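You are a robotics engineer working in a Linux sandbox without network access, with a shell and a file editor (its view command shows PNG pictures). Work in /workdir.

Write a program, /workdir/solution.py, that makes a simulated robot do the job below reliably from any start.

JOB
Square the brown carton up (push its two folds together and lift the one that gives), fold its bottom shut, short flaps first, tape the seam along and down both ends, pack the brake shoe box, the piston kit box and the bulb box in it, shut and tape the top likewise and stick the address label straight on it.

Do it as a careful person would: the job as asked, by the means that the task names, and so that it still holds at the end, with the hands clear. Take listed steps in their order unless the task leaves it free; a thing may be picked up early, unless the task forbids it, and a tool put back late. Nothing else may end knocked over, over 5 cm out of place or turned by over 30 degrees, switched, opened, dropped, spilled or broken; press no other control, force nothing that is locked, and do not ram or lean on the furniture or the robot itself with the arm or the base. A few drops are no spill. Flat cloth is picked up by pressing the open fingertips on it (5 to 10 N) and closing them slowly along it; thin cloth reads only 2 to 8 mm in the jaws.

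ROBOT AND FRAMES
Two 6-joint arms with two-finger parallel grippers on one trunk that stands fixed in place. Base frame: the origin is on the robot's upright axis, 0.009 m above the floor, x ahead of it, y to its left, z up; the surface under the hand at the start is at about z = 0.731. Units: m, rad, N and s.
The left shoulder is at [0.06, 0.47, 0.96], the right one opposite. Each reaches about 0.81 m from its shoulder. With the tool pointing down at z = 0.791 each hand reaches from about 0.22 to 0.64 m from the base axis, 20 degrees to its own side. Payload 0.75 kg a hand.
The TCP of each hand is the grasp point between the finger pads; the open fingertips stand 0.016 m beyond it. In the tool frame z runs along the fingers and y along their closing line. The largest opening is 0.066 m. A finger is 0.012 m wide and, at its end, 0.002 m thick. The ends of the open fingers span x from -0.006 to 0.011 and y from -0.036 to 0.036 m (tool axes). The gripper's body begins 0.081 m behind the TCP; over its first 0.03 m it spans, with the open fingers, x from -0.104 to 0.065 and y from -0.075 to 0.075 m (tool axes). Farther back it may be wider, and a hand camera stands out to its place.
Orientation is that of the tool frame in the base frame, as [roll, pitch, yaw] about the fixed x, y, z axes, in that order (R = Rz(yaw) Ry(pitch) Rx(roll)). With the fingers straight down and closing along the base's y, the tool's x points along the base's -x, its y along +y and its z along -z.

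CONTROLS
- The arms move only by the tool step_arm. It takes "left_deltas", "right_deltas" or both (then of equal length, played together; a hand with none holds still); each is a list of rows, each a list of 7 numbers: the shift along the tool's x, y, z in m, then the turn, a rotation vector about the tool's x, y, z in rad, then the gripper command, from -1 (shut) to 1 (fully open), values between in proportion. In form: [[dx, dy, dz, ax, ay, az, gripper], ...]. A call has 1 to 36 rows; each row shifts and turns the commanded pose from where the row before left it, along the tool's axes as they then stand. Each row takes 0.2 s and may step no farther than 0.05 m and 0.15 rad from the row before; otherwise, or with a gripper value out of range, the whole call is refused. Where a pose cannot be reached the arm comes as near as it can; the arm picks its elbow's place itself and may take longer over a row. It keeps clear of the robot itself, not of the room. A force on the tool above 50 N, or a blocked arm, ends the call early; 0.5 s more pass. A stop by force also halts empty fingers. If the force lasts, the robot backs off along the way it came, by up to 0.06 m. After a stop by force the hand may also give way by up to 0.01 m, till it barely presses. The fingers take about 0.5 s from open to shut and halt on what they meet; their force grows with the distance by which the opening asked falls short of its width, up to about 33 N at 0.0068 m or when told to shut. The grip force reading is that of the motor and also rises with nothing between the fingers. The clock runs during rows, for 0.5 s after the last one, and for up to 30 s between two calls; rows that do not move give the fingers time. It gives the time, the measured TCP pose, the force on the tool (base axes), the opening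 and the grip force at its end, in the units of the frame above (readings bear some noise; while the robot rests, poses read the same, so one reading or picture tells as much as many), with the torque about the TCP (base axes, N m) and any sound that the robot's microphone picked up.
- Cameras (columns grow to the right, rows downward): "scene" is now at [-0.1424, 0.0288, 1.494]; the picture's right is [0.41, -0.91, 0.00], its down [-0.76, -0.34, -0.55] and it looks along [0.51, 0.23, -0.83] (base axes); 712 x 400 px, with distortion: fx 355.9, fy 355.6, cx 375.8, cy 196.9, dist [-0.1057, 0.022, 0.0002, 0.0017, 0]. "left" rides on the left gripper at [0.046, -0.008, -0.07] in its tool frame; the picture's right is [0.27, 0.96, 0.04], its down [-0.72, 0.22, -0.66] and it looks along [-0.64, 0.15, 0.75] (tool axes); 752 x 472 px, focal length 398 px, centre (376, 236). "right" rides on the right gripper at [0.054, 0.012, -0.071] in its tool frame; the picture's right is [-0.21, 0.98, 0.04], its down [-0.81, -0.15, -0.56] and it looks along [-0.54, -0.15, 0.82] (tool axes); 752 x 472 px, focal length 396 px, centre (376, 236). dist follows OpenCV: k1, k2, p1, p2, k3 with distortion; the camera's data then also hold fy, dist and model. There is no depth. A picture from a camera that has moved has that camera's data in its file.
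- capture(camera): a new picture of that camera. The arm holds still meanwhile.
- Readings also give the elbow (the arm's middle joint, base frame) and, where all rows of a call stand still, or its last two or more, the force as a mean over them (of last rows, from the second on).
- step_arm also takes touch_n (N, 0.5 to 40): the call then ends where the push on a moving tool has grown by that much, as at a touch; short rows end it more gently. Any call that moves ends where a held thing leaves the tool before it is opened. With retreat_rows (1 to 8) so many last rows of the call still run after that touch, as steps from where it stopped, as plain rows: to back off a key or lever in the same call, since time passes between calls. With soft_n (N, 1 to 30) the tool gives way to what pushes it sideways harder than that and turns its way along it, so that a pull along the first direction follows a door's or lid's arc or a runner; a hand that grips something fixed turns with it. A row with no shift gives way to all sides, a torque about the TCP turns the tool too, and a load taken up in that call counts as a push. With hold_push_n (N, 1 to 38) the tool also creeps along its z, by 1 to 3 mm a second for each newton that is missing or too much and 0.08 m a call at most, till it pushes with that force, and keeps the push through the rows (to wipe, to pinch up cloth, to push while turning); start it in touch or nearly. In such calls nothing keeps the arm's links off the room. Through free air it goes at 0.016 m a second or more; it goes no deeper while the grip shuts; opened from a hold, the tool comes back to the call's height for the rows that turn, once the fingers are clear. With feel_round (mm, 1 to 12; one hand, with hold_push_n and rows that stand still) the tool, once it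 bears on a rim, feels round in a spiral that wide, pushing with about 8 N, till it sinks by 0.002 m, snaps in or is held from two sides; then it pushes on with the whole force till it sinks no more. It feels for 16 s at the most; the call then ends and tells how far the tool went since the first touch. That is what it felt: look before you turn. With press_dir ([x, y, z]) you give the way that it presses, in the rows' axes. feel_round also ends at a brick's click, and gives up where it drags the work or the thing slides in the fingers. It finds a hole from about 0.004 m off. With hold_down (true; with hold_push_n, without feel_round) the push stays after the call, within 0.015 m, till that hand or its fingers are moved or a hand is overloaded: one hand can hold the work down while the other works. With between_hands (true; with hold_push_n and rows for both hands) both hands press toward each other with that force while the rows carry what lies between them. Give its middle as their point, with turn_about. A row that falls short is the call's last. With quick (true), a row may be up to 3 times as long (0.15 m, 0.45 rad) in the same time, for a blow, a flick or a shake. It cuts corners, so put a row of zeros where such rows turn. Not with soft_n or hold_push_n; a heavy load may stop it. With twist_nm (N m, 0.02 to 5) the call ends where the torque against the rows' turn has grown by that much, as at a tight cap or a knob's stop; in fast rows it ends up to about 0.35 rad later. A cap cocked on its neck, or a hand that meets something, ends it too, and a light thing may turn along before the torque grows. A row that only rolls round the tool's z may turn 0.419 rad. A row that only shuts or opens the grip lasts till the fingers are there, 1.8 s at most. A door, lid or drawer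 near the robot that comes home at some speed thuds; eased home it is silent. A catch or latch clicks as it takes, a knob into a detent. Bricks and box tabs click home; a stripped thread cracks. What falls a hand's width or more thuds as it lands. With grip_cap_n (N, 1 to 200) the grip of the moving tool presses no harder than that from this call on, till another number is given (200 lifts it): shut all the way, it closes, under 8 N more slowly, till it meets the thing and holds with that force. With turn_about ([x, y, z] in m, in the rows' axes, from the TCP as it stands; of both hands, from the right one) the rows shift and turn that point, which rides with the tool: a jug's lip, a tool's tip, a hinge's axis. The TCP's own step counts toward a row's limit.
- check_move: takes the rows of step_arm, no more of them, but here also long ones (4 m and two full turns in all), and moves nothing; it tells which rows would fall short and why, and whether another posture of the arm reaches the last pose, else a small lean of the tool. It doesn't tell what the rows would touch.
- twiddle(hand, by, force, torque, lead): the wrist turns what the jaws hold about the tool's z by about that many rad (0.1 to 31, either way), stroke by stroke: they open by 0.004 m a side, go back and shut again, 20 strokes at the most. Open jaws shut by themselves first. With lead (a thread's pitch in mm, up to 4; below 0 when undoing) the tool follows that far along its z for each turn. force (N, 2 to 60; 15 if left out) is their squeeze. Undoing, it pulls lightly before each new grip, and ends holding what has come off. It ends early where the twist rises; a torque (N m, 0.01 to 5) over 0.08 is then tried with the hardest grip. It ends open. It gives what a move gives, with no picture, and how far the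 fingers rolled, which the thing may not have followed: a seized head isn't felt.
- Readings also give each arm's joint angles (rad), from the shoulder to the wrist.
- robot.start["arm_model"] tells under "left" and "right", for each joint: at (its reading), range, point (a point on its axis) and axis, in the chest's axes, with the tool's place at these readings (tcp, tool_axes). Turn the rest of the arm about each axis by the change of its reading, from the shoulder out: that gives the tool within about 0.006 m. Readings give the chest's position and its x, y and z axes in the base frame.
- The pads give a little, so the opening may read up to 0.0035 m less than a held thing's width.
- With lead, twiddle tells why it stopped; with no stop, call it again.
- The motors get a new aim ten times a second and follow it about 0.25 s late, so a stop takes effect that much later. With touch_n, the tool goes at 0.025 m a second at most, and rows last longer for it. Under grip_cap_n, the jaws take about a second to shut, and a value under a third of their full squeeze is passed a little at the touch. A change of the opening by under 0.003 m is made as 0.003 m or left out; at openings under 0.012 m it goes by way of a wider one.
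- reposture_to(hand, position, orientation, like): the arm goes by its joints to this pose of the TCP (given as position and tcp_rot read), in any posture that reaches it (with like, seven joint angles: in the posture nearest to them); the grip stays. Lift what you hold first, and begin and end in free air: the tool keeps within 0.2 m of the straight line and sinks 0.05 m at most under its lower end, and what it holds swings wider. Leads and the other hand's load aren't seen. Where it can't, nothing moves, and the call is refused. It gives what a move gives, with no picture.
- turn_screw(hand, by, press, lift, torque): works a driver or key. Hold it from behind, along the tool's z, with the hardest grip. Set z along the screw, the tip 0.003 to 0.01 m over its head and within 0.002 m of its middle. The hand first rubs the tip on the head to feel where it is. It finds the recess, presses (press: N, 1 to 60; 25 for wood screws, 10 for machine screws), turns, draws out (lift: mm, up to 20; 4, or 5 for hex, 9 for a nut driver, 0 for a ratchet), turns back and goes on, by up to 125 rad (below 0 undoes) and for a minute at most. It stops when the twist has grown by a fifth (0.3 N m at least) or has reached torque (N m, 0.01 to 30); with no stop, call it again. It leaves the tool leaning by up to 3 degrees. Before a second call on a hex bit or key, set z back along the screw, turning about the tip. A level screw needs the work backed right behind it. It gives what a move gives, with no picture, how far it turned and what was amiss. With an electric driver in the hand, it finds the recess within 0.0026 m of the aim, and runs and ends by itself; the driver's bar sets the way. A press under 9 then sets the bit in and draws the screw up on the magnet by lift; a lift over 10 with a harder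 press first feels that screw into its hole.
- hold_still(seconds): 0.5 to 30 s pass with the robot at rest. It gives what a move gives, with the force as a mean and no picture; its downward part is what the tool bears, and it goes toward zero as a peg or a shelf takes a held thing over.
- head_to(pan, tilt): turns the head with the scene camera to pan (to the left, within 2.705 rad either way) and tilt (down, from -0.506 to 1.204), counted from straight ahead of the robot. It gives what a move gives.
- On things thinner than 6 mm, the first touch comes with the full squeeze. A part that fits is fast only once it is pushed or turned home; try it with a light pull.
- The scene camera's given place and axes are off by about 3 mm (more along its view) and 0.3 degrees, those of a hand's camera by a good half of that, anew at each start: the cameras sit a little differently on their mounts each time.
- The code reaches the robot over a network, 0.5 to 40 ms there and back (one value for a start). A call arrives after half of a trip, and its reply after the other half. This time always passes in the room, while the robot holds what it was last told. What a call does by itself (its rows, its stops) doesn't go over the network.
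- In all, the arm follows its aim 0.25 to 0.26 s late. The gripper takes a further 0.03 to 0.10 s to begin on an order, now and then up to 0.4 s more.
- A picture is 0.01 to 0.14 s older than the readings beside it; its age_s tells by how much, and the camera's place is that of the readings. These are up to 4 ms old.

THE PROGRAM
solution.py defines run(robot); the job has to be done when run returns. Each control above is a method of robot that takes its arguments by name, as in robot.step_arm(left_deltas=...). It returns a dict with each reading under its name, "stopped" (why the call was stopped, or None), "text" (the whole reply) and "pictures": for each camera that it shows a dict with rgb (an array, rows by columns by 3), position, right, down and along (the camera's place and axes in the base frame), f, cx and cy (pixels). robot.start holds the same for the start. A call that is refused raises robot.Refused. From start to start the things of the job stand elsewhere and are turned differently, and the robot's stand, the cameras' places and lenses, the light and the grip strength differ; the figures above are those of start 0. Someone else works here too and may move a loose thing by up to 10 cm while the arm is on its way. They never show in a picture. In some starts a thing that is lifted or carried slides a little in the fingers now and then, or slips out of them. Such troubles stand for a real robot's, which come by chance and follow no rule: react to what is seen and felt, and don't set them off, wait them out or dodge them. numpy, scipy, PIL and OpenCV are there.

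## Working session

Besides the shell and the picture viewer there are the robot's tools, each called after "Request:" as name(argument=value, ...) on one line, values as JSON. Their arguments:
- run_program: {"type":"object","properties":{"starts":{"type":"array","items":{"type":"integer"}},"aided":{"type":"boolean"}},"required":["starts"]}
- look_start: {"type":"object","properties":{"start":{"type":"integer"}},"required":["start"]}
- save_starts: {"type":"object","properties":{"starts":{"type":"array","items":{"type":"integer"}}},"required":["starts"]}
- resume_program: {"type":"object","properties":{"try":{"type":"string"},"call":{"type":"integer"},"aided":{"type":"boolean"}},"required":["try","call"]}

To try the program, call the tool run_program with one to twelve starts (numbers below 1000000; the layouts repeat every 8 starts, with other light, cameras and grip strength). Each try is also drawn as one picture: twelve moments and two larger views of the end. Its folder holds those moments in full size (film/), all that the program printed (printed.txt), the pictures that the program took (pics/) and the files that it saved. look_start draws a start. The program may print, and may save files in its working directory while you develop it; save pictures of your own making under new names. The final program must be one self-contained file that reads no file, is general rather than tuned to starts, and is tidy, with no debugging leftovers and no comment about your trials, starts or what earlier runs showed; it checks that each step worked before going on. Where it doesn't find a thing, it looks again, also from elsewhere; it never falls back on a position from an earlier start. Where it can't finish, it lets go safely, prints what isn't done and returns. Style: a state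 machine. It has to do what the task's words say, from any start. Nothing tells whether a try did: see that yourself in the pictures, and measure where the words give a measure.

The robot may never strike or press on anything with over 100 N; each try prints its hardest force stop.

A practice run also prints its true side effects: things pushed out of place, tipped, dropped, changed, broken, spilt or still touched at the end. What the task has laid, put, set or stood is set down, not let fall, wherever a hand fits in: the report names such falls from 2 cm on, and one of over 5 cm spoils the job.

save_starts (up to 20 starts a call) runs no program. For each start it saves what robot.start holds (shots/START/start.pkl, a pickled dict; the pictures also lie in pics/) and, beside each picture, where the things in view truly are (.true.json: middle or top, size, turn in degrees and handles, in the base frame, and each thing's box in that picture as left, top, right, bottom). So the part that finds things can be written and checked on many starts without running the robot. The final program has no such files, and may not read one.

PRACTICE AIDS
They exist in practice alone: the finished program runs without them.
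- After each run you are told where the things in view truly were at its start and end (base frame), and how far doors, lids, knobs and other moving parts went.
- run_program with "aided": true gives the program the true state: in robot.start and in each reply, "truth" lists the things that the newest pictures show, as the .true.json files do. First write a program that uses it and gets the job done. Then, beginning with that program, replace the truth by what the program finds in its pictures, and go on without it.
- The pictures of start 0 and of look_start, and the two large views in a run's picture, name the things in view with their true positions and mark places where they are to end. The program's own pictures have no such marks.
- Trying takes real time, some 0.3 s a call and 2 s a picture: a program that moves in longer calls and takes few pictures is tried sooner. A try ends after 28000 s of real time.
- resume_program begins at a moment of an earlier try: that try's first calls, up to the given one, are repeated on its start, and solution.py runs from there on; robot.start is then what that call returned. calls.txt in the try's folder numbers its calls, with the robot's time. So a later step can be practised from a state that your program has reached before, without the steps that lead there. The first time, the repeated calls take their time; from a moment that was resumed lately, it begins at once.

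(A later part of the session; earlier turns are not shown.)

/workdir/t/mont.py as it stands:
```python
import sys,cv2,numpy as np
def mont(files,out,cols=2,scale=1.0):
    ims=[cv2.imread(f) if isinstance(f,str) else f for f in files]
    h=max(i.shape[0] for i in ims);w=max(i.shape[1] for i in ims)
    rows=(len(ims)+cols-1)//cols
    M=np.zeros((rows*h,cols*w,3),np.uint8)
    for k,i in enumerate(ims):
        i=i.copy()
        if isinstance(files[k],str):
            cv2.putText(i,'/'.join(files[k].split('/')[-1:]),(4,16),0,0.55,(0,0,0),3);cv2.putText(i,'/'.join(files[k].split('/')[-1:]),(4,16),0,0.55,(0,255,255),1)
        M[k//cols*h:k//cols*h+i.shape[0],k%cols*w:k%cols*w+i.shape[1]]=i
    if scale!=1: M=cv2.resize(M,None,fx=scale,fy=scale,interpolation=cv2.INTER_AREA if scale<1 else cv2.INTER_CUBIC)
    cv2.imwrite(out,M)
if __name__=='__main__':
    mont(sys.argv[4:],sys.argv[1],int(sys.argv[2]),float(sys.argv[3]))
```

```bash
cd /workdir; mkdir -p src exp; cat > src/kin.py <<'E'
import numpy as np, cv2, pickle, time
from scipy.spatial.transform import Rotation as Rot
np.set_printoptions(precision=4,suppress=True,linewidth=200)
A=lambda *v: np.array(v,float)
SH={'left':A(0.06,0.47,0.96),'right':A(0.06,-0.47,0.96)}
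SG={'left':-1.0,'right':1.0}
L1,L2,L3,OFF=0.30586,0.3,0.19974,0.196
QLO=A(-3.054,-1.815,0.035,-3.054,-1.8326,-3.054);QHI=A(3.054,1.2217,3.1067,3.054,2.199,3.054)
def unit(v): 
    v=np.asarray(v,float);return v/np.linalg.norm(v)
def rx(a): c,s=np.cos(a),np.sin(a);return np.array([[1,0,0],[0,c,-s],[0,s,c]])
def ry(a): c,s=np.cos(a),np.sin(a);return np.array([[c,0,s],[0,1,0],[-s,0,c]])
def rz(a): c,s=np.cos(a),np.sin(a);return np.array([[c,-s,0],[s,c,0],[0,0,1]])
def rv(v): return Rot.from_rotvec(v).as_matrix()
def logr(R): return Rot.from_matrix(R).as_rotvec()
def fk(h,q,full=False):
    s=SG[h];B=rz(s*q[0])
    e=SH[h]+B@A(np.sin(q[1]+OFF),0,np.cos(q[1]+OFF))*L1
    F=B@ry(q[1]+q[2]);w=e+F[:,2]*L2
    R=F@rz(s*q[3])@ry(q[4])@rz(s*q[5]);p=w+R[:,2]*L3
    return (p,R,e,w) if full else (p,R)
def ik(h,p,R,flip=False):
    s=SG[h];w=p-R[:,2]*L3-SH[h]
    hd=np.arctan2(w[1],w[0]);r=np.hypot(w[0],w[1]);d=np.linalg.norm(w)
    c=(d*d-L1*L1-L2*L2)/(2*L1*L2)
    if abs(c)>1: return None
    b=np.arccos(c);a=np.arctan2(r,w[2])-np.arctan2(L2*np.sin(b),L1+L2*np.cos(b))
    M=(rz(hd)@ry(a+b)).T@R
    t=np.arccos(np.clip(M[2,2],-1,1));u=np.arctan2(M[1,2],M[0,2]);v=np.arctan2(M[2,1],-M[2,0])
    if flip: t=-t;u-=np.pi*np.sign(u);v-=np.pi*np.sign(v)
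    return A(s*hd,a-OFF,b+OFF,s*u,t,s*v)
def frame(z,y):
    z=unit(z);y=np.asarray(y,float);y=unit(y-z*(y@z));return np.column_stack([np.cross(y,z),y,z])
def frame_x(z,x):
    z=unit(z);x=np.asarray(x,float);x=unit(x-z*(x@z));return np.column_stack([x,np.cross(z,x),z])
DOWN=frame([0,0,-1],[0,1,0])
E
cat > exp/e1.py <<'E'
def pose(r,h): return np.array(r[h+'_position']),Rot.from_euler('xyz',r[h+'_tcp_rot']).as_matrix()
def rows(p0,R0,p1,R1,g,v=0.03,w=0.1):
    n=int(max(1,np.ceil(np.linalg.norm(p1-p0)/v),np.ceil(np.linalg.norm(logr(R0.T@R1))/w)))
    out=[];R=R0;d=logr(R0.T@R1)/n
    for i in range(n):
        out.append([*map(float,R.T@(p1-p0)/n),*map(float,d),g]);R=R@rv(d)
    return out
def run(robot):
    r=robot.start
    print([m for m in dir(robot) if not m.startswith('_')])
    print(r.get('truth'))
    for i in range(3):
        t=time.time()
        r=robot.step_arm(right_deltas=[[0,0,0,0,0,0,1]]);print(pose(r,'right')[0],r['time_s'],time.time()-t,list(r['pictures']))
    print(r['text']);print(r.keys())
    for i in range(10):
        r=robot.step_arm(right_deltas=[[0.001,0,0,0,0,0,1]]);print(pose(r,'right')[0],r['right_tcp_rot'],r['right_force'])
    for i in range(10):
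        r=robot.step_arm(right_deltas=[[0,0,0.02*(-1)**i,0,0,0,1]]);print(pose(r,'right')[0],r['right_tcp_rot'],r['right_force'])
    def go(h,p,R,g=1):
        nonlocal r
        rr=rows(*pose(r,h),p,R,g)
        r=robot.step_arm(**{h+'_deltas':rr})
        q=pose(r,h);print(h,p,q[0]-p,logr(R.T@q[1]),r['stopped'],r[h+'_force'])
    go('left',A(0.35,0.42,1.05),DOWN)
    go('right',A(0.45,-0.17,1.0),ry(-0.5)@DOWN)
    t=time.time();c=robot.capture(camera='right');print(time.time()-t,c.keys(),c['text'],c.get('truth'))
    go('right',A(0.53,-0.17,0.93),ry(-0.6)@DOWN)
    robot.capture(camera='right')
    go('right',A(0.53,-0.27,0.93),ry(-0.6)@DOWN)
    robot.capture(camera='right')
    go('right',A(0.56,-0.08,0.93),ry(-0.6)@DOWN)
    robot.capture(camera='right')
    go('right',A(0.36,-0.45,0.92),DOWN)
    robot.capture(camera='right')
    go('right',A(0.38,-0.54,0.84),DOWN)
    robot.capture(camera='right')
    go('right',A(0.3,-0.6,1.05),DOWN)
    r=robot.head_to(pan=-0.2,tilt=0.85);print(r['text'])
    c=robot.capture(camera='scene');print(c.get('truth'))
E
cat src/kin.py exp/e1.py > solution.py
python3 - <<'E'
exec(open('/workdir/src/kin.py').read())
d=pickle.load(open('/workdir/shots/0/start.pkl','rb'))
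for h in SH:
    q=np.delete(d[h+'_joint angles'],2);p,R=fk(h,q);print(p,d[h+'_position'],ik(h,p,R),q)
E
```

```text
[0.3687 0.197  0.9857] [0.3689, 0.1967, 0.9856] [ 0.724  0.208  1.55  -0.     1.398  0.724] [0.724 0.208 1.55  0.    1.398 0.724]
[ 0.3197 -0.1526  1.0288] [0.32, -0.1526, 1.029] [ 0.885  0.183  1.44  -0.     1.532  0.883] [0.885 0.183 1.44  0.    1.532 0.883]
```

Request:
run_program(starts=[0], aided=true)

```text
start 0: the program ran to its end; ended at 33 s after 39 calls; force stops 0; side effects: none; picture: runs/002_start0/film.png
truly, at the start (base frame, m): brown carton middle [0.451, -0.078, 0.733], turned -102.0 degrees; brake shoe box middle [0.369, 0.165, 0.751], turned -101.0 degrees; brown carton inside top [0.407, -0.068, 0.81], turned -102.0 degrees; piston kit box middle [0.481, 0.194, 0.752], turned -119.0 degrees; bulb box middle [0.538, 0.12, 0.749], turned -104.0 degrees; address label middle [0.648, 0.125, 0.806], turned -102.0 degrees; brown carton back bottom flap middle [0.333, -0.205, 0.742], turned to 0.0 degrees (shut 90.0, open 0.0); brown carton back wall middle [0.42, -0.224, 0.742], turned to 178.0 degrees (shut 90.0, open 0.0); brown carton front bottom flap middle [0.364, -0.059, 0.733], turned to 0.0 degrees (shut 90.0, open 0.0); brown carton left bottom flap middle [0.375, -0.025, 0.74], turned to 0.0 degrees (shut 90.0, open 0.0); brown carton left wall middle [0.459, -0.043, 0.74], turned to 2.0 degrees (shut 90.0, open 0.0); brown carton back top flap middle [0.506, -0.243, 0.742], turned to 0.0 degrees (shut 90.0, open 0.0); brown carton front top flap middle [0.538, -0.096, 0.733], turned to 0.0 degrees (shut 90.0, open 0.0); brown carton left top flap middle [0.542, -0.061, 0.74], turned to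 0.0 degrees (shut 90.0, open 0.0); label feeder middle [0.674, 0.12, 0.769], turned -102.0 degrees; red tape gun middle [0.403, -0.457, 0.76], turned -69.0 degrees
truly, at the end (base frame, m): brown carton middle [0.451, -0.078, 0.733], turned -102.0 degrees; brake shoe box middle [0.369, 0.165, 0.751], turned -101.0 degrees; brown carton inside top [0.407, -0.068, 0.81], turned -102.0 degrees; piston kit box middle [0.481, 0.194, 0.752], turned -119.0 degrees; bulb box middle [0.538, 0.12, 0.749], turned -104.0 degrees; address label middle [0.648, 0.125, 0.806], turned -102.0 degrees; red tape gun middle [0.403, -0.457, 0.76], turned -69.0 degrees; folded pink t-shirt middle [0.268, -0.782, 0.76], turned -101.0 degrees; folded pink t-shirt middle [0.263, -0.79, 0.74], turned -104.0 degrees
truly, parts that move: brown carton back bottom flap turns from 90 (shut) to 0 (open) degrees: 0 at the start, 0 to 0 on the way, 0 at the end; brown carton back wall turns from 90 (shut) to 0 (open) degrees: 178 at the start, 178 to 178 on the way, 178 at the end; brown carton front bottom flap turns from 90 (shut) to 0 (open) degrees: 0 at the start, 0 to 0 on the way, 0 at the end; brown carton left bottom flap turns from 90 (shut) to 0 (open) degrees: 0 at the start, 0 to 0 on the way, 0 at the end; brown carton left wall turns from 90 (shut) to 0 (open) degrees: 2 at the start, 2 to 2 on the way, 2 at the end; brown carton back top flap turns from 90 (shut) to 0 (open) degrees: 0 at the start, 0 to 0 on the way, 0 at the end; brown carton front top flap turns from 90 (shut) to 0 (open) degrees: 0 at the start, 0 to 0 on the way, 0 at the end; brown carton left top flap turns from 90 (shut) to 0 (open) degrees: 0 at the start, 0 to 0 on the way, 0 at the end
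 None [9.7, 7.7, -1.0]
right [ 0.56 -0.08  0.93] [-0.0021 -0.0048  0.0164] [-0.0105 -0.022   0.0028] None [-11.9, -12.7, -2.9]
right [ 0.36 -0.45  0.92] [ 0.0044  0.0059 -0.007 ] [-0.0076  0.007  -0.0036] None [10.4, 1.4, -2.3]
right [ 0.38 -0.54  0.84] [-0.0037  0.0007  0.0079] [-0.0056 -0.007  -0.0016] None [-5.2, 1.8, 1.9]
right [ 0.3  -0.6   1.05] [ 0.0021 -0.0016 -0.0134] [-0.0136  0.021   0.0047] None [0.6, 0.1, -5.0]
time_s: 33.5
left_position: [0.353, 0.4204, 1.0471]
left_tcp_rot: [-3.13, -0.007, -3.138]
left_force: [7.9, -1.4, 1.7]
left_wrist_torque: [0.01, -0.27, -0.01]
left_gripper_width: 0.066
left_gripper_force: 0.1
left_joint angles: [0.159, -0.201, 0.0, 1.834, 0.012, 1.513, 0.161]
left_elbow: [0.0591, 0.4701, 1.2659]
right_position: [0.3013, -0.6027, 1.0372]
right_tcp_rot: [3.124, -0.021, 3.14]
right_force: [0.4, 0.5, -5.8]
right_wrist_torque: [-0.22, -0.17, -0.03]
right_gripper_width: 0.066
right_gripper_force: 0.1
right_joint angles: [-0.506, -0.255, 0.0, 1.92, 0.005, 1.504, -0.504]
right_elbow: [0.044, -0.4609, 1.265]
chest position: [0.0001, -0.0001, 0.96]
chest axes: [[1.0, 0.0, 0.0], [0.0, 1.0, 0.0], [0.0, 0.0, 1.0]]
head pan, tilt: [-0.202, 0.848]
[{'name': 'brown carton', 'centre': [0.451, -0.078, 0.733], 'size': [0.22, 0.101, 0.004], 'yaw': -102.0, 'tilt': 0, 'foot_top_z': [0.731, 0.736]}, {'name': 'brake shoe box', 'centre': [0.369, 0.165, 0.751], 'size': [0.107, 0.051, 0.039], 'yaw': -101.0, 'tilt': 0, 'foot_top_z': [0.731, 0.77]}, {'name': 'brown carton inside', 'top': [0.407, -0.068, 0.81], 'size': [0.208, 0.138], 'yaw': -102.0}, {'name': 'piston kit box', 'centre': [0.481, 0.194, 0.752], 'size': [0.07, 0.051, 0.042], 'yaw': -119.0, 'tilt': 0, 'foot_top_z': [0.731, 0.773]}, {'name': 'bulb box', 'centre': [0.538, 0.12, 0.749], 'size': [0.07, 0.035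, 0.035], 'yaw': -104.0, 'tilt': 0, 'foot_top_z': [0.731, 0.766]}, {'name': 'address label', 'centre': [0.648, 0.125, 0.806], 'size': [0.076, 0.114, 0.0], 'yaw': -102.0, 'tilt': 0, 'foot_top_z': [0.806, 0.807]}, {'name': 'red tape gun', 'centre': [0.403, -0.457, 0.76], 'size': [0.307, 0.125, 0.058], 'yaw': -69.0, 'tilt': 0, 'foot_top_z': [0.731, 0.789], 'handles': [[0.354, -0.375, 0.76]]}, {'name': 'folded pink t-shirt', 'centre': [0.268, -0.782, 0.76], 'size': [0.286, 0.372, 0.02], 'yaw': -101.0, 'tilt': 0, 'foot_top_z': [0.747, 0.772]}, {'name': 'folded pink t-shirt', 'centre': [0.263, -0.79, 0.74], 'size': [0.286, 0.372, 0.02], 'yaw': -104.0, 'tilt': 0, 'foot_top_z': [0.728, 0.753]}]
```

```bash
cd /workdir; ls runs/*; ls runs/002_start0/pics runs/002_start0/film; cut -c1-400 runs/002_start0/printed.txt | head -90; head -5 runs/002_start0/calls.txt
```

```text
calls.txt
film
film.png
pics
printed.txt
solution.py
runs/002_start0/film:
00_0s.png
01_5s.png
02_5s.png
03_11s.png
04_16s.png
05_22s.png
06_22s.png
07_28s.png
08_33s.png
09_33s.png
10_33s.png
11_33s.png

runs/002_start0/pics:
000_left.json
000_left.png
000_right.json
000_right.png
000_scene.json
000_scene.png
029_right.json
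029_right.png
032_right.json
032_right.png
034_right.json
034_right.png
036_right.json
036_right.png
039_right.json
039_right.png
041_right.json
041_right.png
045_scene.json
045_scene.png
['Refused', 'start']
[{'name': 'brown carton', 'centre': [0.451, -0.078, 0.733], 'size': [0.22, 0.101, 0.004], 'yaw': -102.0, 'tilt': 0, 'foot_top_z': [0.731, 0.736]}, {'name': 'brake shoe box', 'centre': [0.369, 0.165, 0.751], 'size': [0.107, 0.051, 0.039], 'yaw': -101.0, 'tilt': 0, 'foot_top_z': [0.731, 0.77]}, {'name': 'brown carton inside', 'top': [0.407, -0.068, 0.81], 'size': [0.208, 0.138], 'yaw': -102.0}, {'na
[ 0.32   -0.1526  1.029 ] 0.8 0.36111950874328613 []
[ 0.32   -0.1526  1.029 ] 1.5 0.31799983978271484 []
[ 0.32   -0.1526  1.029 ] 2.2 0.3377394676208496 []
time_s: 2.2
left_position: [0.3689, 0.1967, 0.9856]
left_tcp_rot: [3.132, -0.009, -3.142]
left_force: [-1.0, 1.0, -1.0]
left_mean force: [-1.22, 1.12, -0.92]
left_wrist_torque: [-0.05, -0.07, -0.02]
left_gripper_width: 0.066
left_gripper_force: 0.0
left_joint angles: [0.724, 0.208, 0.0, 1.55, 0.0, 1.398, 0.724]
left_elbow: [0.1499, 0.3901, 1.241]
right_position: [0.32, -0.1526, 1.029]
right_tcp_rot: [-3.131, -0.007, 3.141]
right_force: [1.2, 0.0, 0.3]
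right_mean force: [0.21, 0.01, -0.56]
right_wrist_torque: [0.06, -0.02, -0.01]
right_gripper_width: 0.066
right_gripper_force: 0.0
right_joint angles: [0.885, 0.183, 0.0, 1.44, 0.0, 1.532, 0.883]
right_elbow: [0.132, -0.382, 1.244]
right joints allow a turn about the tool's z of: [2.094, -3.84]
chest position: [0.0001, -0.0001, 0.96]
chest axes: [[1.0, 0.0, 0.0], [0.0, 1.0, 0.0], [0.0, 0.0, 1.0]]
head pan, tilt: [0.421, 0.983]
dict_keys(['stopped', 'text', 'time_s', 'left_position', 'left_tcp_rot', 'left_force', 'left_mean force', 'left_wrist_torque', 'left_gripper_width', 'left_gripper_force', 'left_joint angles', 'left_elbow', 'right_position', 'right_tcp_rot', 'right_force', 'right_mean force', 'right_wrist_torque', 'right_gripper_width', 'right_gripper_force', 'right_joint angles', 'right_elbow', "right joints allow
[ 0.32   -0.1526  1.029 ] [-3.131, -0.007, 3.141] [2.2, 0.7, 0.8]
[ 0.3199 -0.1526  1.029 ] [-3.131, -0.007, 3.141] [1.7, 1.2, 0.9]
[ 0.3193 -0.1521  1.029 ] [-3.131, -0.007, 3.141] [4.2, 4.5, 4.0]
[ 0.3182 -0.152   1.0281] [-3.13, -0.009, 3.141] [6.3, 5.7, 3.3]
[ 0.3173 -0.1518  1.0278] [-3.128, -0.01, -3.142] [5.7, 6.3, 3.4]
[ 0.3161 -0.1517  1.0265] [-3.126, -0.012, -3.142] [5.9, 6.7, 4.3]
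[ 0.3152 -0.1518  1.0252] [-3.122, -0.014, -3.141] [6.6, 7.5, 3.5]
[ 0.3152 -0.1518  1.0252] [-3.122, -0.014, -3.141] [6.9, 7.2, 3.3]
[ 0.3138 -0.1515  1.0238] [-3.121, -0.016, -3.141] [6.6, 8.0, 3.1]
[ 0.3128 -0.1511  1.0236] [-3.121, -0.016, -3.141] [8.0, 9.4, 3.0]
[ 0.3117 -0.1524  1.0051] [-3.121, -0.016, -3.141] [7.4, 7.4, 3.3]
[ 0.3105 -0.1533  1.0172] [-3.11, -0.024, -3.142] [-1.1, -0.8, -6.1]
[ 0.3116 -0.1521  1.0065] [-3.122, -0.016, -3.141] [6.9, 7.9, 3.2]
[ 0.3103 -0.1535  1.0163] [-3.108, -0.026, -3.142] [-0.8, -1.2, -6.3]
[ 0.3113 -0.1521  1.0044] [-3.12, -0.016, 3.141] [7.7, 7.4, 3.0]
[ 0.3102 -0.1536  1.0162] [-3.109, -0.024, 3.141] [0.1, -0.9, -5.7]
[ 0.3115 -0.1517  1.0056] [-3.123, -0.014, -3.141] [6.4, 7.2, 3.3]
[ 0.3103 -0.1533  1.0169] [-3.11, -0.024, -3.141] [-0.3, -1.0, -6.0]
[ 0.3118 -0.1512  1.006 ] [-3.124, -0.014, -3.14] [6.6, 7.6, 2.6]
[ 0.3106 -0.1528  1.0182] [-3.112, -0.023, 3.141] [-2.1, -1.4, -5.6]
left [0.35 0.42 1.05] [ 0.003  -0.0012 -0.003 ] [ 0.0106  0.005  -0.0016] None [7.8, -1.6, 2.2]
right [ 0.45 -0.17  1.  ] [-0.0027  0.0024  0.0204] [-0.033  -0.0192  0.0115] None [0.5, 1.6, 4.8]
0.4786648750305176 dict_keys(['stopped', 'text', 'taken', 'truth', 'pictures']) taken [{'name': 'brown carton', 'centre': [0.451, -0.078, 0.733], 'size': [0.22, 0.101, 0.004], 'yaw': -102.0, 'tilt': 0, 'foot_top_z': [0.731, 0.736]}, {'name': 'brake shoe box', 'centre': [0.369, 0.165, 0.751], 'size': [0.107, 0.051, 0.039], 'yaw': -101.0, 'tilt': 0, 'foot_top_z': [0.731, 0.77]}, {'name': 'brown cart
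right [ 0.53 -0.17  0.93] [-0.0026 -0.0048 -0.0062] [ 0.0136  0.014  -0.0031] None [-9.0, -7.8, 0.2]
right [ 0.53 -0.27  0.93] [ 0.0035  0.0032 -0.0145] [ 0.0127  0.014  -0.0014] None [9.7, 7.7, -1.0]
right [ 0.56 -0.08  0.93] [-0.0021 -0.0048  0.0164] [-0.0105 -0.022   0.0028] None [-11.9, -12.7, -2.9]
right [ 0.36 -0.45  0.92] [ 0.0044  0.0059 -0.007 ] [-0.0076  0.007  -0.0036] None [10.4, 1.4, -2.3]
right [ 0.38 -0.54  0.84] [-0.0037  0.0007  0.0079] [-0.0056 -0.007  -0.0016] None [-5.2, 1.8, 1.9]
right [ 0.3  -0.6   1.05] [ 0.0021 -0.0016 -0.0134] [-0.0136  0.021   0.0047] None [0.6, 0.1, -5.0]
time_s: 33.5
left_position: [0.353, 0.4204, 1.0471]
left_tcp_rot: [-3.13, -0.007, -3.138]
left_force: [7.9, -1.4, 1.7]
left_wrist_torque: [0.01, -0.27, -0.01]
left_gripper_width: 0.066
left_gripper_force: 0.1
left_joint angles: [0.159, -0.201, 0.0, 1.834, 0.012, 1.513, 0.161]
left_elbow: [0.0591, 0.4701, 1.2659]
right_position: [0.3013, -0.6027, 1.0372]
right_tcp_rot: [3.124, -0.021, 3.14]
right_force: [0.4, 0.5, -5.8]
right_wrist_torque: [-0.22, -0.17, -0.03]
right_gripper_width: 0.066
right_gripper_force: 0.1
right_joint angles: [-0.506, -0.255, 0.0, 1.92, 0.005, 1.504, -0.504]
right_elbow: [0.044, -0.4609, 1.265]
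chest position: [0.0001, -0.0001, 0.96]
chest axes: [[1.0, 0.0, 0.0], [0.0, 1.0, 0.0], [0.0, 0.0, 1.0]]
head pan, tilt: [-0.202, 0.848]
[{'name': 'brown carton', 'centre': [0.451, -0.078, 0.733], 'size': [0.22, 0.101, 0.004], 'yaw': -102.0, 'tilt': 0, 'foot_top_z': [0.731, 0.736]}, {'name': 'brake shoe box', 'centre': [0.369, 0.165, 0.751], 'size': [0.107, 0.051, 0.039], 'yaw': -101.0, 'tilt': 0, 'foot_top_z': [0.731, 0.77]}, {'name': 'brown carton inside', 'top': [0.407, -0.068, 0.81], 'size': [0.208, 0.138], 'yaw': -102.0}, {'na
1 0.8 s step_arm
2 1.5 s step_arm
3 2.2 s step_arm
4 2.9 s step_arm
5 3.6 s step_arm
```

View /workdir/runs/002_start0/film.png

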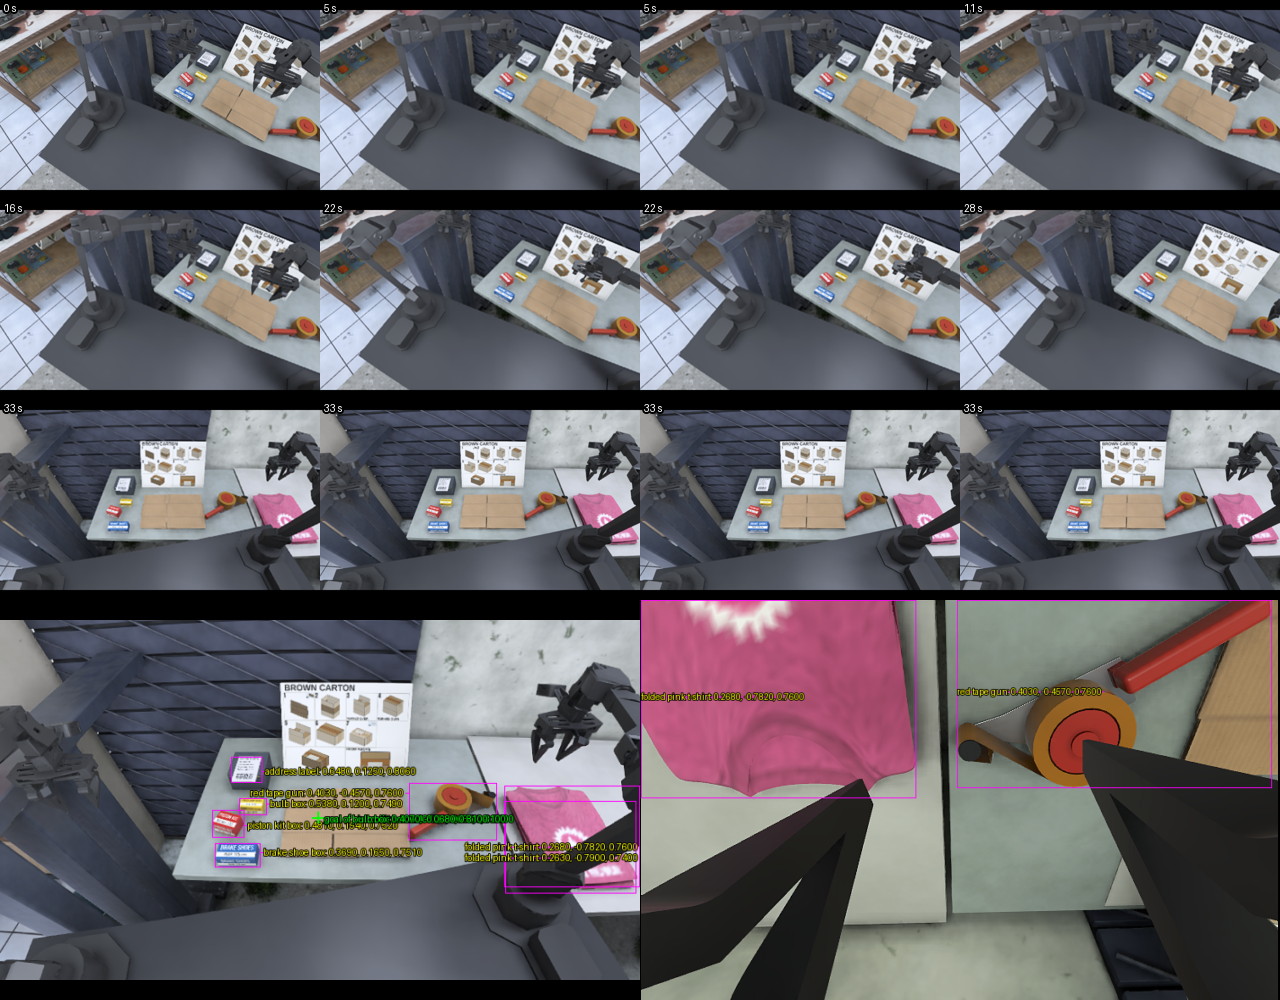

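```bash
cd /workdir; python3 - <<'E'
import sys;sys.path.insert(0,'t')
from mont import *
d='runs/002_start0/pics/'
ims=[cv2.rotate(cv2.imread(d+f'{n:03d}_right.png'),cv2.ROTATE_180) for n in (29,32,34,36,39,41)]
mont(ims,'t/a.png',2)
E
```

```text
(no output)
```

View /workdir/t/a.png

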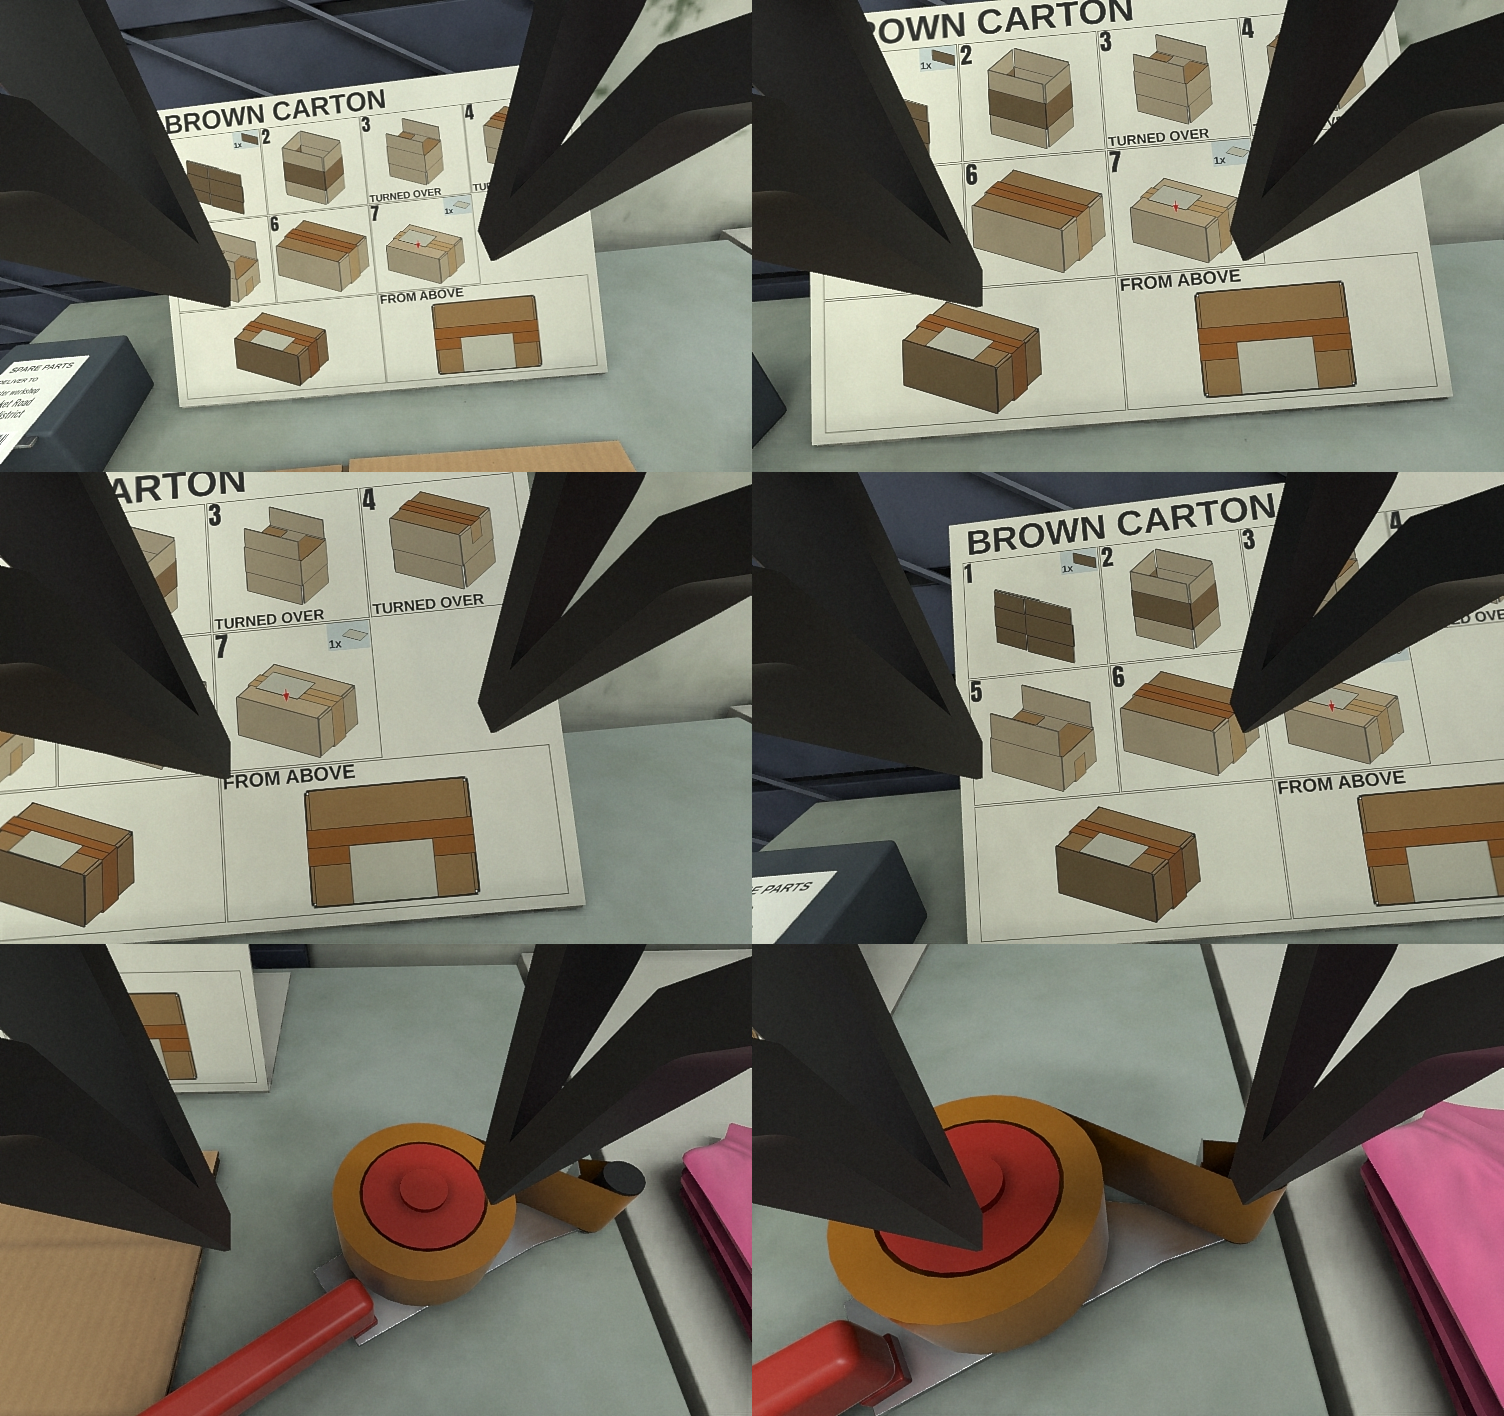

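```bash
cd /workdir; cat > exp/e2.py <<'E'
def pose(r,h): return np.array(r[h+'_position']),Rot.from_euler('xyz',r[h+'_tcp_rot']).as_matrix()
def nrows(p0,R0,p1,R1,v=0.03,w=0.1):
    return int(max(1,np.ceil(np.linalg.norm(p1-p0)/v),np.ceil(np.linalg.norm(logr(R0.T@R1))/w)))
def rows(p0,R0,p1,R1,g,n):
    out=[];R=R0;d=logr(R0.T@R1)/n
    for i in range(n):
        out.append([*map(float,R.T@(p1-p0)/n),*map(float,d),g]);R=R@rv(d)
    return out
def run(robot):
    r=robot.start
    cmd={h:pose(r,h) for h in SH};log=[]
    c=robot.check_move(right_deltas=[[0,0,0.02,0,0,0,1],[-0.6,0,0,0,0,0,1]]);print(c)
    def go(**t):
        nonlocal r
        n=max(nrows(*cmd[h],*t[h]) for h in t)
        r=robot.step_arm(**{h+'_deltas':rows(*cmd[h],*t[h],1,n) for h in t})
        cmd.update(t);log.append(dict(cmd=dict(cmd),r={k:v for k,v in r.items() if k!='pictures'}))
        if r['stopped']: print(r['stopped'])
    rng=np.random.default_rng(0)
    for i in range(50):
        t={}
        for h in SH:
            s=-SG[h]
            while 1:
                p=A(rng.uniform(0.3,0.5),s*rng.uniform(0.15,0.4),rng.uniform(0.92,1.1))
                R=rx(-s*rng.uniform(0,0.8))@ry(rng.uniform(-0.4,0.2))@rz(rng.uniform(-0.8,0.8))@DOWN
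                q=ik(h,p,R)
                if q is not None and (q>QLO+0.1).all() and (q<QHI-0.1).all() and q[2]>0.6: break
            t[h]=(p,R)
        go(**t)
        if i%5==0: go(**t)
    c=robot.check_move(right_deltas=[[0,0,0.0,0,0,0,1]]);print(c,cmd['right'][0],r['right_position'])
    pickle.dump(log,open('log.pkl','wb'))
E
cat src/kin.py exp/e2.py > solution.py
```

```text
(no output)
```

Request:
run_program(starts=[0,3])

```text
start 0: the program ran to its end; ended at 124 s after 62 calls; force stops 0; side effects: none; picture: runs/003_start0/film.png
truly, at the start (base frame, m): brown carton middle [0.451, -0.078, 0.733], turned -102.0 degrees; brake shoe box middle [0.369, 0.165, 0.751], turned -101.0 degrees; brown carton inside top [0.407, -0.068, 0.81], turned -102.0 degrees; piston kit box middle [0.481, 0.194, 0.752], turned -119.0 degrees; bulb box middle [0.538, 0.12, 0.749], turned -104.0 degrees; address label middle [0.648, 0.125, 0.806], turned -102.0 degrees; brown carton back bottom flap middle [0.333, -0.205, 0.742], turned to 0.0 degrees (shut 90.0, open 0.0); brown carton back wall middle [0.42, -0.224, 0.742], turned to 178.0 degrees (shut 90.0, open 0.0); brown carton front bottom flap middle [0.364, -0.059, 0.733], turned to 0.0 degrees (shut 90.0, open 0.0); brown carton left bottom flap middle [0.375, -0.025, 0.74], turned to 0.0 degrees (shut 90.0, open 0.0); brown carton left wall middle [0.459, -0.043, 0.74], turned to 2.0 degrees (shut 90.0, open 0.0); brown carton back top flap middle [0.506, -0.243, 0.742], turned to 0.0 degrees (shut 90.0, open 0.0); brown carton front top flap middle [0.538, -0.096, 0.733], turned to 0.0 degrees (shut 90.0, open 0.0); brown carton left top flap middle [0.542, -0.061, 0.74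], turned to 0.0 degrees (shut 90.0, open 0.0); label feeder middle [0.674, 0.12, 0.769], turned -102.0 degrees; red tape gun middle [0.403, -0.457, 0.76], turned -69.0 degrees
truly, at the end (base frame, m): brown carton middle [0.451, -0.078, 0.733], turned -102.0 degrees; brake shoe box middle [0.369, 0.165, 0.751], turned -101.0 degrees; brown carton inside top [0.407, -0.068, 0.81], turned -102.0 degrees; piston kit box middle [0.481, 0.194, 0.752], turned -119.0 degrees; bulb box middle [0.538, 0.12, 0.749], turned -104.0 degrees; address label middle [0.648, 0.125, 0.806], turned -102.0 degrees; brown carton right bottom flap middle [0.329, -0.24, 0.735], turned to -0.0 degrees (shut 90.0, open 0.0); brown carton back bottom flap middle [0.333, -0.205, 0.742], turned to 0.0 degrees (shut 90.0, open 0.0); brown carton right wall middle [0.412, -0.259, 0.735], turned to 2.0 degrees (shut 90.0, open 0.0); brown carton back wall middle [0.42, -0.224, 0.742], turned to 178.0 degrees (shut 90.0, open 0.0); red tape gun middle [0.403, -0.457, 0.76], turned -69.0 degrees; brown carton back top flap middle [0.506, -0.243, 0.742], turned to 0.0 degrees (shut 90.0, open 0.0); label feeder middle [0.674, 0.12, 0.769], turned -102.0 degrees; brown carton front bottom flap middle [0.364, -0.059, 0.733], turned to 0.0 degrees (shut 90.0, open 0.0); brown carton left bottom flap middle [0.375, -0.025, 0.74], turned to 0.0 degrees (shut 90.0, open 0.0); brown carton left wall middle [0.459, -0.043, 0.74], turned to 2.0 degrees (shut 90.0, open 0.0)
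truly, parts that move: brown carton back bottom flap turns from 90 (shut) to 0 (open) degrees: 0 at the start, 0 to 0 on the way, 0 at the end; brown carton back wall turns from 90 (shut) to 0 (open) degrees: 178 at the start, 178 to 178 on the way, 178 at the end; brown carton front bottom flap turns from 90 (shut) to 0 (open) degrees: 0 at the start, 0 to 0 on the way, 0 at the end; brown carton left bottom flap turns from 90 (shut) to 0 (open) degrees: 0 at the start, 0 to 0 on the way, 0 at the end; brown carton left wall turns from 90 (shut) to 0 (open) degrees: 2 at the start, 2 to 2 on the way, 2 at the end; brown carton back top flap turns from 90 (shut) to 0 (open) degrees: 0 at the start, 0 to 0 on the way, 0 at the end; brown carton front top flap turns from 90 (shut) to 0 (open) degrees: 0 at the start, 0 to 0 on the way, 0 at the end; brown carton left top flap turns from 90 (shut) to 0 (open) degrees: 0 at the start, 0 to 0 on the way, 0 at the end
{'stopped': None, 'text': 'right hand would fall short: row 2 (row 2: the arm is stretched; short by 0.411 m and 0.0 rad; no clear posture reaches the last pose from here)', 'right hand would fall short': 'row 2 (row 2: the arm is stretched; short by 0.411 m and 0.0 rad; no clear posture reaches the last pose from here)', 'pictures': {}}
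{'stopped': None, 'text': 'every row is in reach', 'every row is in reach': '', 'pictures': {}} [ 0.3012 -0.3303  1.0418] [0.3033, -0.3285, 1.0396]

start 3: the program ran to its end; ended at 127 s after 62 calls; force stops 0; side effects: none; picture: runs/003_start3/film.png
truly, at the start (base frame, m): brown carton middle [0.428, 0.043, 0.735], turned -87.0 degrees; brake shoe box middle [0.302, 0.265, 0.755], turned -77.0 degrees; brown carton inside top [0.383, 0.041, 0.811], turned -87.0 degrees; piston kit box middle [0.388, 0.317, 0.757], turned -77.0 degrees; bulb box middle [0.465, 0.276, 0.753], turned -92.0 degrees; address label middle [0.573, 0.283, 0.808], turned -82.0 degrees; label feeder middle [0.598, 0.287, 0.77], turned -82.0 degrees; brown carton left bottom flap middle [0.341, 0.074, 0.741], turned to 0.0 degrees (shut 90.0, open 0.0); brown carton front bottom flap middle [0.339, 0.038, 0.735], turned to 0.0 degrees (shut 90.0, open 0.0); brown carton back bottom flap middle [0.348, -0.111, 0.744], turned to 0.0 degrees (shut 90.0, open 0.0); brown carton left wall middle [0.426, 0.078, 0.741], turned to 2.0 degrees (shut 90.0, open 0.0); brown carton back wall middle [0.436, -0.106, 0.744], turned to 178.0 degrees (shut 90.0, open 0.0); brown carton left top flap middle [0.511, 0.083, 0.741], turned to 0.0 degrees (shut 90.0, open 0.0); brown carton front top flap middle [0.517, 0.048, 0.735], turned to 0.0 degrees (shut 90.0, open 0.0); brown carton back top flap middle [0.525, -0.101, 0.744], turned to 0.0 degrees (shut 90.0, open 0.0)
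truly, at the end (base frame, m): brown carton middle [0.428, 0.043, 0.735], turned -87.0 degrees; brake shoe box middle [0.302, 0.265, 0.755], turned -77.0 degrees; brown carton inside top [0.383, 0.041, 0.811], turned -87.0 degrees; piston kit box middle [0.388, 0.317, 0.757], turned -77.0 degrees; bulb box middle [0.465, 0.276, 0.753], turned -92.0 degrees; address label middle [0.573, 0.283, 0.808], turned -82.0 degrees; label feeder middle [0.598, 0.287, 0.77], turned -82.0 degrees; brown carton right bottom flap middle [0.354, -0.146, 0.737], turned to -0.0 degrees (shut 90.0, open 0.0); brown carton left wall middle [0.426, 0.078, 0.741], turned to 2.0 degrees (shut 90.0, open 0.0); brown carton left top flap middle [0.511, 0.083, 0.741], turned to 0.0 degrees (shut 90.0, open 0.0); red tape gun middle [0.512, -0.348, 0.762], turned -6.0 degrees; brown carton back bottom flap middle [0.348, -0.111, 0.744], turned to 0.0 degrees (shut 90.0, open 0.0); brown carton left bottom flap middle [0.341, 0.074, 0.741], turned to 0.0 degrees (shut 90.0, open 0.0); brown carton right wall middle [0.438, -0.142, 0.737], turned to 2.0 degrees (shut 90.0, open 0.0); brown carton front top flap middle [0.517, 0.048, 0.735], turned to 0.0 degrees (shut 90.0, open 0.0); brown carton back wall middle [0.436, -0.106, 0.744], turned to 178.0 degrees (shut 90.0, open 0.0)
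truly, parts that move: brown carton left bottom flap turns from 90 (shut) to 0 (open) degrees: 0 at the start, 0 to 0 on the way, 0 at the end; brown carton front bottom flap turns from 90 (shut) to 0 (open) degrees: 0 at the start, 0 to 0 on the way, 0 at the end; brown carton back bottom flap turns from 90 (shut) to 0 (open) degrees: 0 at the start, 0 to 0 on the way, 0 at the end; brown carton left wall turns from 90 (shut) to 0 (open) degrees: 2 at the start, 2 to 2 on the way, 2 at the end; brown carton back wall turns from 90 (shut) to 0 (open) degrees: 178 at the start, 178 to 178 on the way, 178 at the end; brown carton left top flap turns from 90 (shut) to 0 (open) degrees: 0 at the start, 0 to 0 on the way, 0 at the end; brown carton front top flap turns from 90 (shut) to 0 (open) degrees: 0 at the start, 0 to 0 on the way, 0 at the end; brown carton back top flap turns from 90 (shut) to 0 (open) degrees: 0 at the start, 0 to 0 on the way, 0 at the end
{'stopped': None, 'text': 'right hand would fall short: row 2 (row 2: the arm is stretched; short by 0.569 m and 0.0 rad; no clear posture reaches the last pose from here)', 'right hand would fall short': 'row 2 (row 2: the arm is stretched; short by 0.569 m and 0.0 rad; no clear posture reaches the last pose from here)', 'pictures': {}}
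{'stopped': None, 'text': 'every row is in reach', 'every row is in reach': '', 'pictures': {}} [ 0.3012 -0.3303  1.0418] [0.3006, -0.3294, 1.0409]
```

```bash
ls /workdir/runs/*
```

```text
/workdir/runs/002_start0:
calls.txt
film
film.png
pics
printed.txt
solution.py

/workdir/runs/003_start0:
calls.txt
film
film.png
log.pkl
pics
printed.txt
solution.py

/workdir/runs/003_start3:
calls.txt
film
film.png
log.pkl
pics
printed.txt
solution.py
```

```bash
cd /workdir; cat >> src/kin.py <<'E'
def jac(h,q):
    s=SG[h];p,R,e,w=fk(h,q,True);B=rz(s*q[0]);F=B@ry(q[1]+q[2]);G=F@rz(s*q[3])
    ax=[A(0,0,s),B[:,1],B[:,1],s*F[:,2],G[:,1],s*R[:,2]];pt=[SH[h],SH[h],e,w,w,w]
    return np.array([np.r_[np.cross(a,p-o),a] for a,o in zip(ax,pt)]).T
E
python3 - <<'E'
exec(open('/workdir/src/kin.py').read())
for s in (0,3):
  L=pickle.load(open(f'/workdir/runs/003_start{s}/log.pkl','rb'))
  for h in SH:
    qc=np.array([ik(h,*l['cmd'][h]) for l in L]);q=np.array([np.delete(l['r'][h+'_joint angles'],2) for l in L])
    tau=np.array([jac(h,qq).T@np.r_[l['r'][h+'_force'],l['r'][h+'_wrist_torque']] for qq,l in zip(q,L)])
    e=q-qc;dq=np.vstack([qc[:1]*0,np.diff(qc,axis=0)])
    if s==0 and h=='right':
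        for i in list(range(0,10))+list(range(50,60)): print(np.round(dq[i],2),np.round(e[i]*1000).astype(int),np.round(tau[i],2))
    for j in range(6):
        X=np.c_[e[:,j],np.ones(len(e))];c=np.linalg.lstsq(X,tau[:,j],rcond=None)[0]
        print(s,h,j,c,np.std(tau[:,j]-X@c).round(3),'tau',np.percentile(tau[:,j],[10,90]),'e',np.percentile(e[:,j],[10,90]))
E
```

```text
0 left 0 [88.0099  0.2879] 0.687 tau [-0.8556  1.1212] e [-0.0073  0.0036]
0 left 1 [19.4167  0.3645] 0.906 tau [-0.936   1.3762] e [-0.0181  0.0165]
0 left 2 [198.098   -0.6946] 0.999 tau [-2.4779  3.0947] e [-0.0061  0.0188]
0 left 3 [-3.7571 -0.0166] 0.355 tau [-0.4511  0.3525] e [-0.0021  0.014 ]
0 left 4 [-74.1557   0.3149] 1.202 tau [-1.4101  2.0051] e [-0.0117  0.0086]
0 left 5 [0.344  0.0008] 0.034 tau [-0.044   0.0424] e [-0.0157  0.0034]
[0. 0. 0. 0. 0. 0.] [-1 -8 -5  6  2 -6] [ 0.08 -1.   -1.26  0.57 -0.45  0.06]
[0. 0. 0. 0. 0. 0.] [-3 -8 -5 10  4 -8] [ 0.25 -1.46 -1.5   0.7  -0.33  0.  ]
[ 0.22 -0.06 -0.19  0.03 -0.05 -0.72] [-12  23  16   5   8   0] [-0.44  2.42  1.85 -1.01  0.15  0.02]
[-0.1  -0.15  0.05 -0.5   0.14  0.54] [ -6  22  -3  17  -2 -19] [-0.5   0.02 -3.13  0.33 -2.43 -0.01]
[ 0.13 -0.12  0.2  -0.06  0.09  0.53] [-14  17  -7   9  -2 -17] [-0.64  0.12 -3.03  0.08 -2.24 -0.02]
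[ 0.33  0.26  0.22  0.2  -0.96 -0.87] [  2 -21  -4 -10   7  18] [-0.56 -1.36 -1.59  0.04 -0.41  0.01]
[-0.54 -0.13 -0.16 -0.07  0.67 -0.9 ] [-2 13 16 15 -2 -2] [ 0.3   1.43  1.79 -0.15  0.13  0.03]
[0. 0. 0. 0. 0. 0.] [-4 13 11 15  3 -8] [-0.    1.71  1.22 -0.23 -0.33  0.01]
[-0.01 -0.2   0.24  0.48 -0.29  0.28] [-13  17  -3   7  15 -17] [-1.34  0.33 -2.73  0.41 -1.75 -0.06]
[-0.21 -0.05 -0.13 -0.16  0.47  0.78] [-12  13  19  16   3 -18] [ 0.03  1.05  1.31 -0.43 -0.29 -0.01]
[-0.09 -0.09  0.56  0.61 -0.15 -0.52] [ 2 14 -8  3  2 -6] [-0.8  -0.05 -2.64  0.74 -1.35 -0.05]
[ 0.11 -0.07 -0.32 -0.82 -0.04  1.25] [-10 -14  15  21  -8 -19] [-0.25  0.56  3.27 -0.25  1.68 -0.01]
[-0.13  0.35 -0.62  0.56  0.49  0.38] [ -3 -15  19   3  -9 -12] [ 1.78  0.55  3.36 -0.54  2.23  0.02]
[ 0.14  0.13  0.05 -0.16 -0.26  0.23] [ -7 -10  -6  11   3 -11] [-0.13 -1.6  -1.23  0.34 -0.    0.01]
[ 0.25 -0.2   0.14 -0.23  0.15  0.12] [ -4  23  -7   6 -12  -7] [-0.6  -0.06 -3.5   0.19 -2.73 -0.  ]
[0. 0. 0. 0. 0. 0.] [ -3  21  -5   4 -10  -7] [-0.55 -0.43 -3.53  0.22 -2.56 -0.  ]
[ 0.18  0.01  0.05 -0.09 -0.07  0.58] [-3 12 -7  1 -4 -4] [-0.42 -0.74 -2.95  0.06 -1.58 -0.02]
[-0.49  0.19 -0.11  0.34 -0.16 -1.62] [  4 -13  11   0  -3   6] [ 1.86  0.62  3.55 -0.2   2.29 -0.02]
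[ 0.25 -0.41  0.18 -0.1   0.27  0.67] [-11  18  -4  10 -11 -14] [-1.05 -0.27 -3.19  0.22 -2.28 -0.02]
[-0.37 -0.26  0.44  0.14 -0.16 -0.64] [ 1 14 -1  8 -3 -5] [-0.69 -0.01 -2.76  0.5  -1.46  0.04]
0 right 0 [34.6132  0.117 ] 0.783 tau [-0.992  1.206] e [-0.0099  0.0016]
0 right 1 [-6.2064  0.4638] 0.862 tau [-0.6345  1.6997] e [-0.0151  0.0232]
0 right 2 [283.1982  -1.1009] 1.343 tau [-3.4713  3.8295] e [-0.0076  0.0159]
0 right 3 [ 0.6929 -0.0111] 0.387 tau [-0.5357  0.5002] e [0.0034 0.0185]
0 right 4 [-81.0719  -0.2669] 1.815 tau [-2.242   2.2912] e [-0.0109  0.0071]
0 right 5 [1.718  0.0103] 0.028 tau [-0.0457  0.0356] e [-0.0175  0.    ]
3 left 0 [65.0634 -0.0714] 0.676 tau [-0.9567  1.0681] e [-0.0036  0.0069]
3 left 1 [5.5461 0.3814] 0.973 tau [-1.2138  1.4851] e [-0.0169  0.0199]
3 left 2 [216.6805  -0.643 ] 1.186 tau [-2.6319  3.3905] e [-0.0072  0.019 ]
3 left 3 [ 4.2352 -0.088 ] 0.358 tau [-0.5831  0.2981] e [-0.0093  0.0038]
3 left 4 [-92.102    0.1745] 1.287 tau [-1.6004  2.0251] e [-0.0094  0.0049]
3 left 5 [ 1.5507 -0.0009] 0.037 tau [-0.0541  0.0397] e [-0.0079  0.0081]
3 right 0 [26.53    0.2004] 0.7 tau [-0.9005  0.8421] e [-0.0161 -0.0039]
3 right 1 [4.6086 0.3496] 0.712 tau [-0.5297  1.2894] e [-0.0203  0.0216]
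3 right 2 [222.5311  -1.6799] 1.36 tau [-2.8386  3.1588] e [-0.0043  0.0191]
3 right 3 [ 2.757  -0.0585] 0.306 tau [-0.4061  0.4141] e [0.0124 0.0281]
3 right 4 [-96.6806  -0.1775] 1.462 tau [-1.9909  1.9397] e [-0.0093  0.0085]
3 right 5 [0.7503 0.0109] 0.026 tau [-0.0322  0.0409] e [-0.0248 -0.0059]
```

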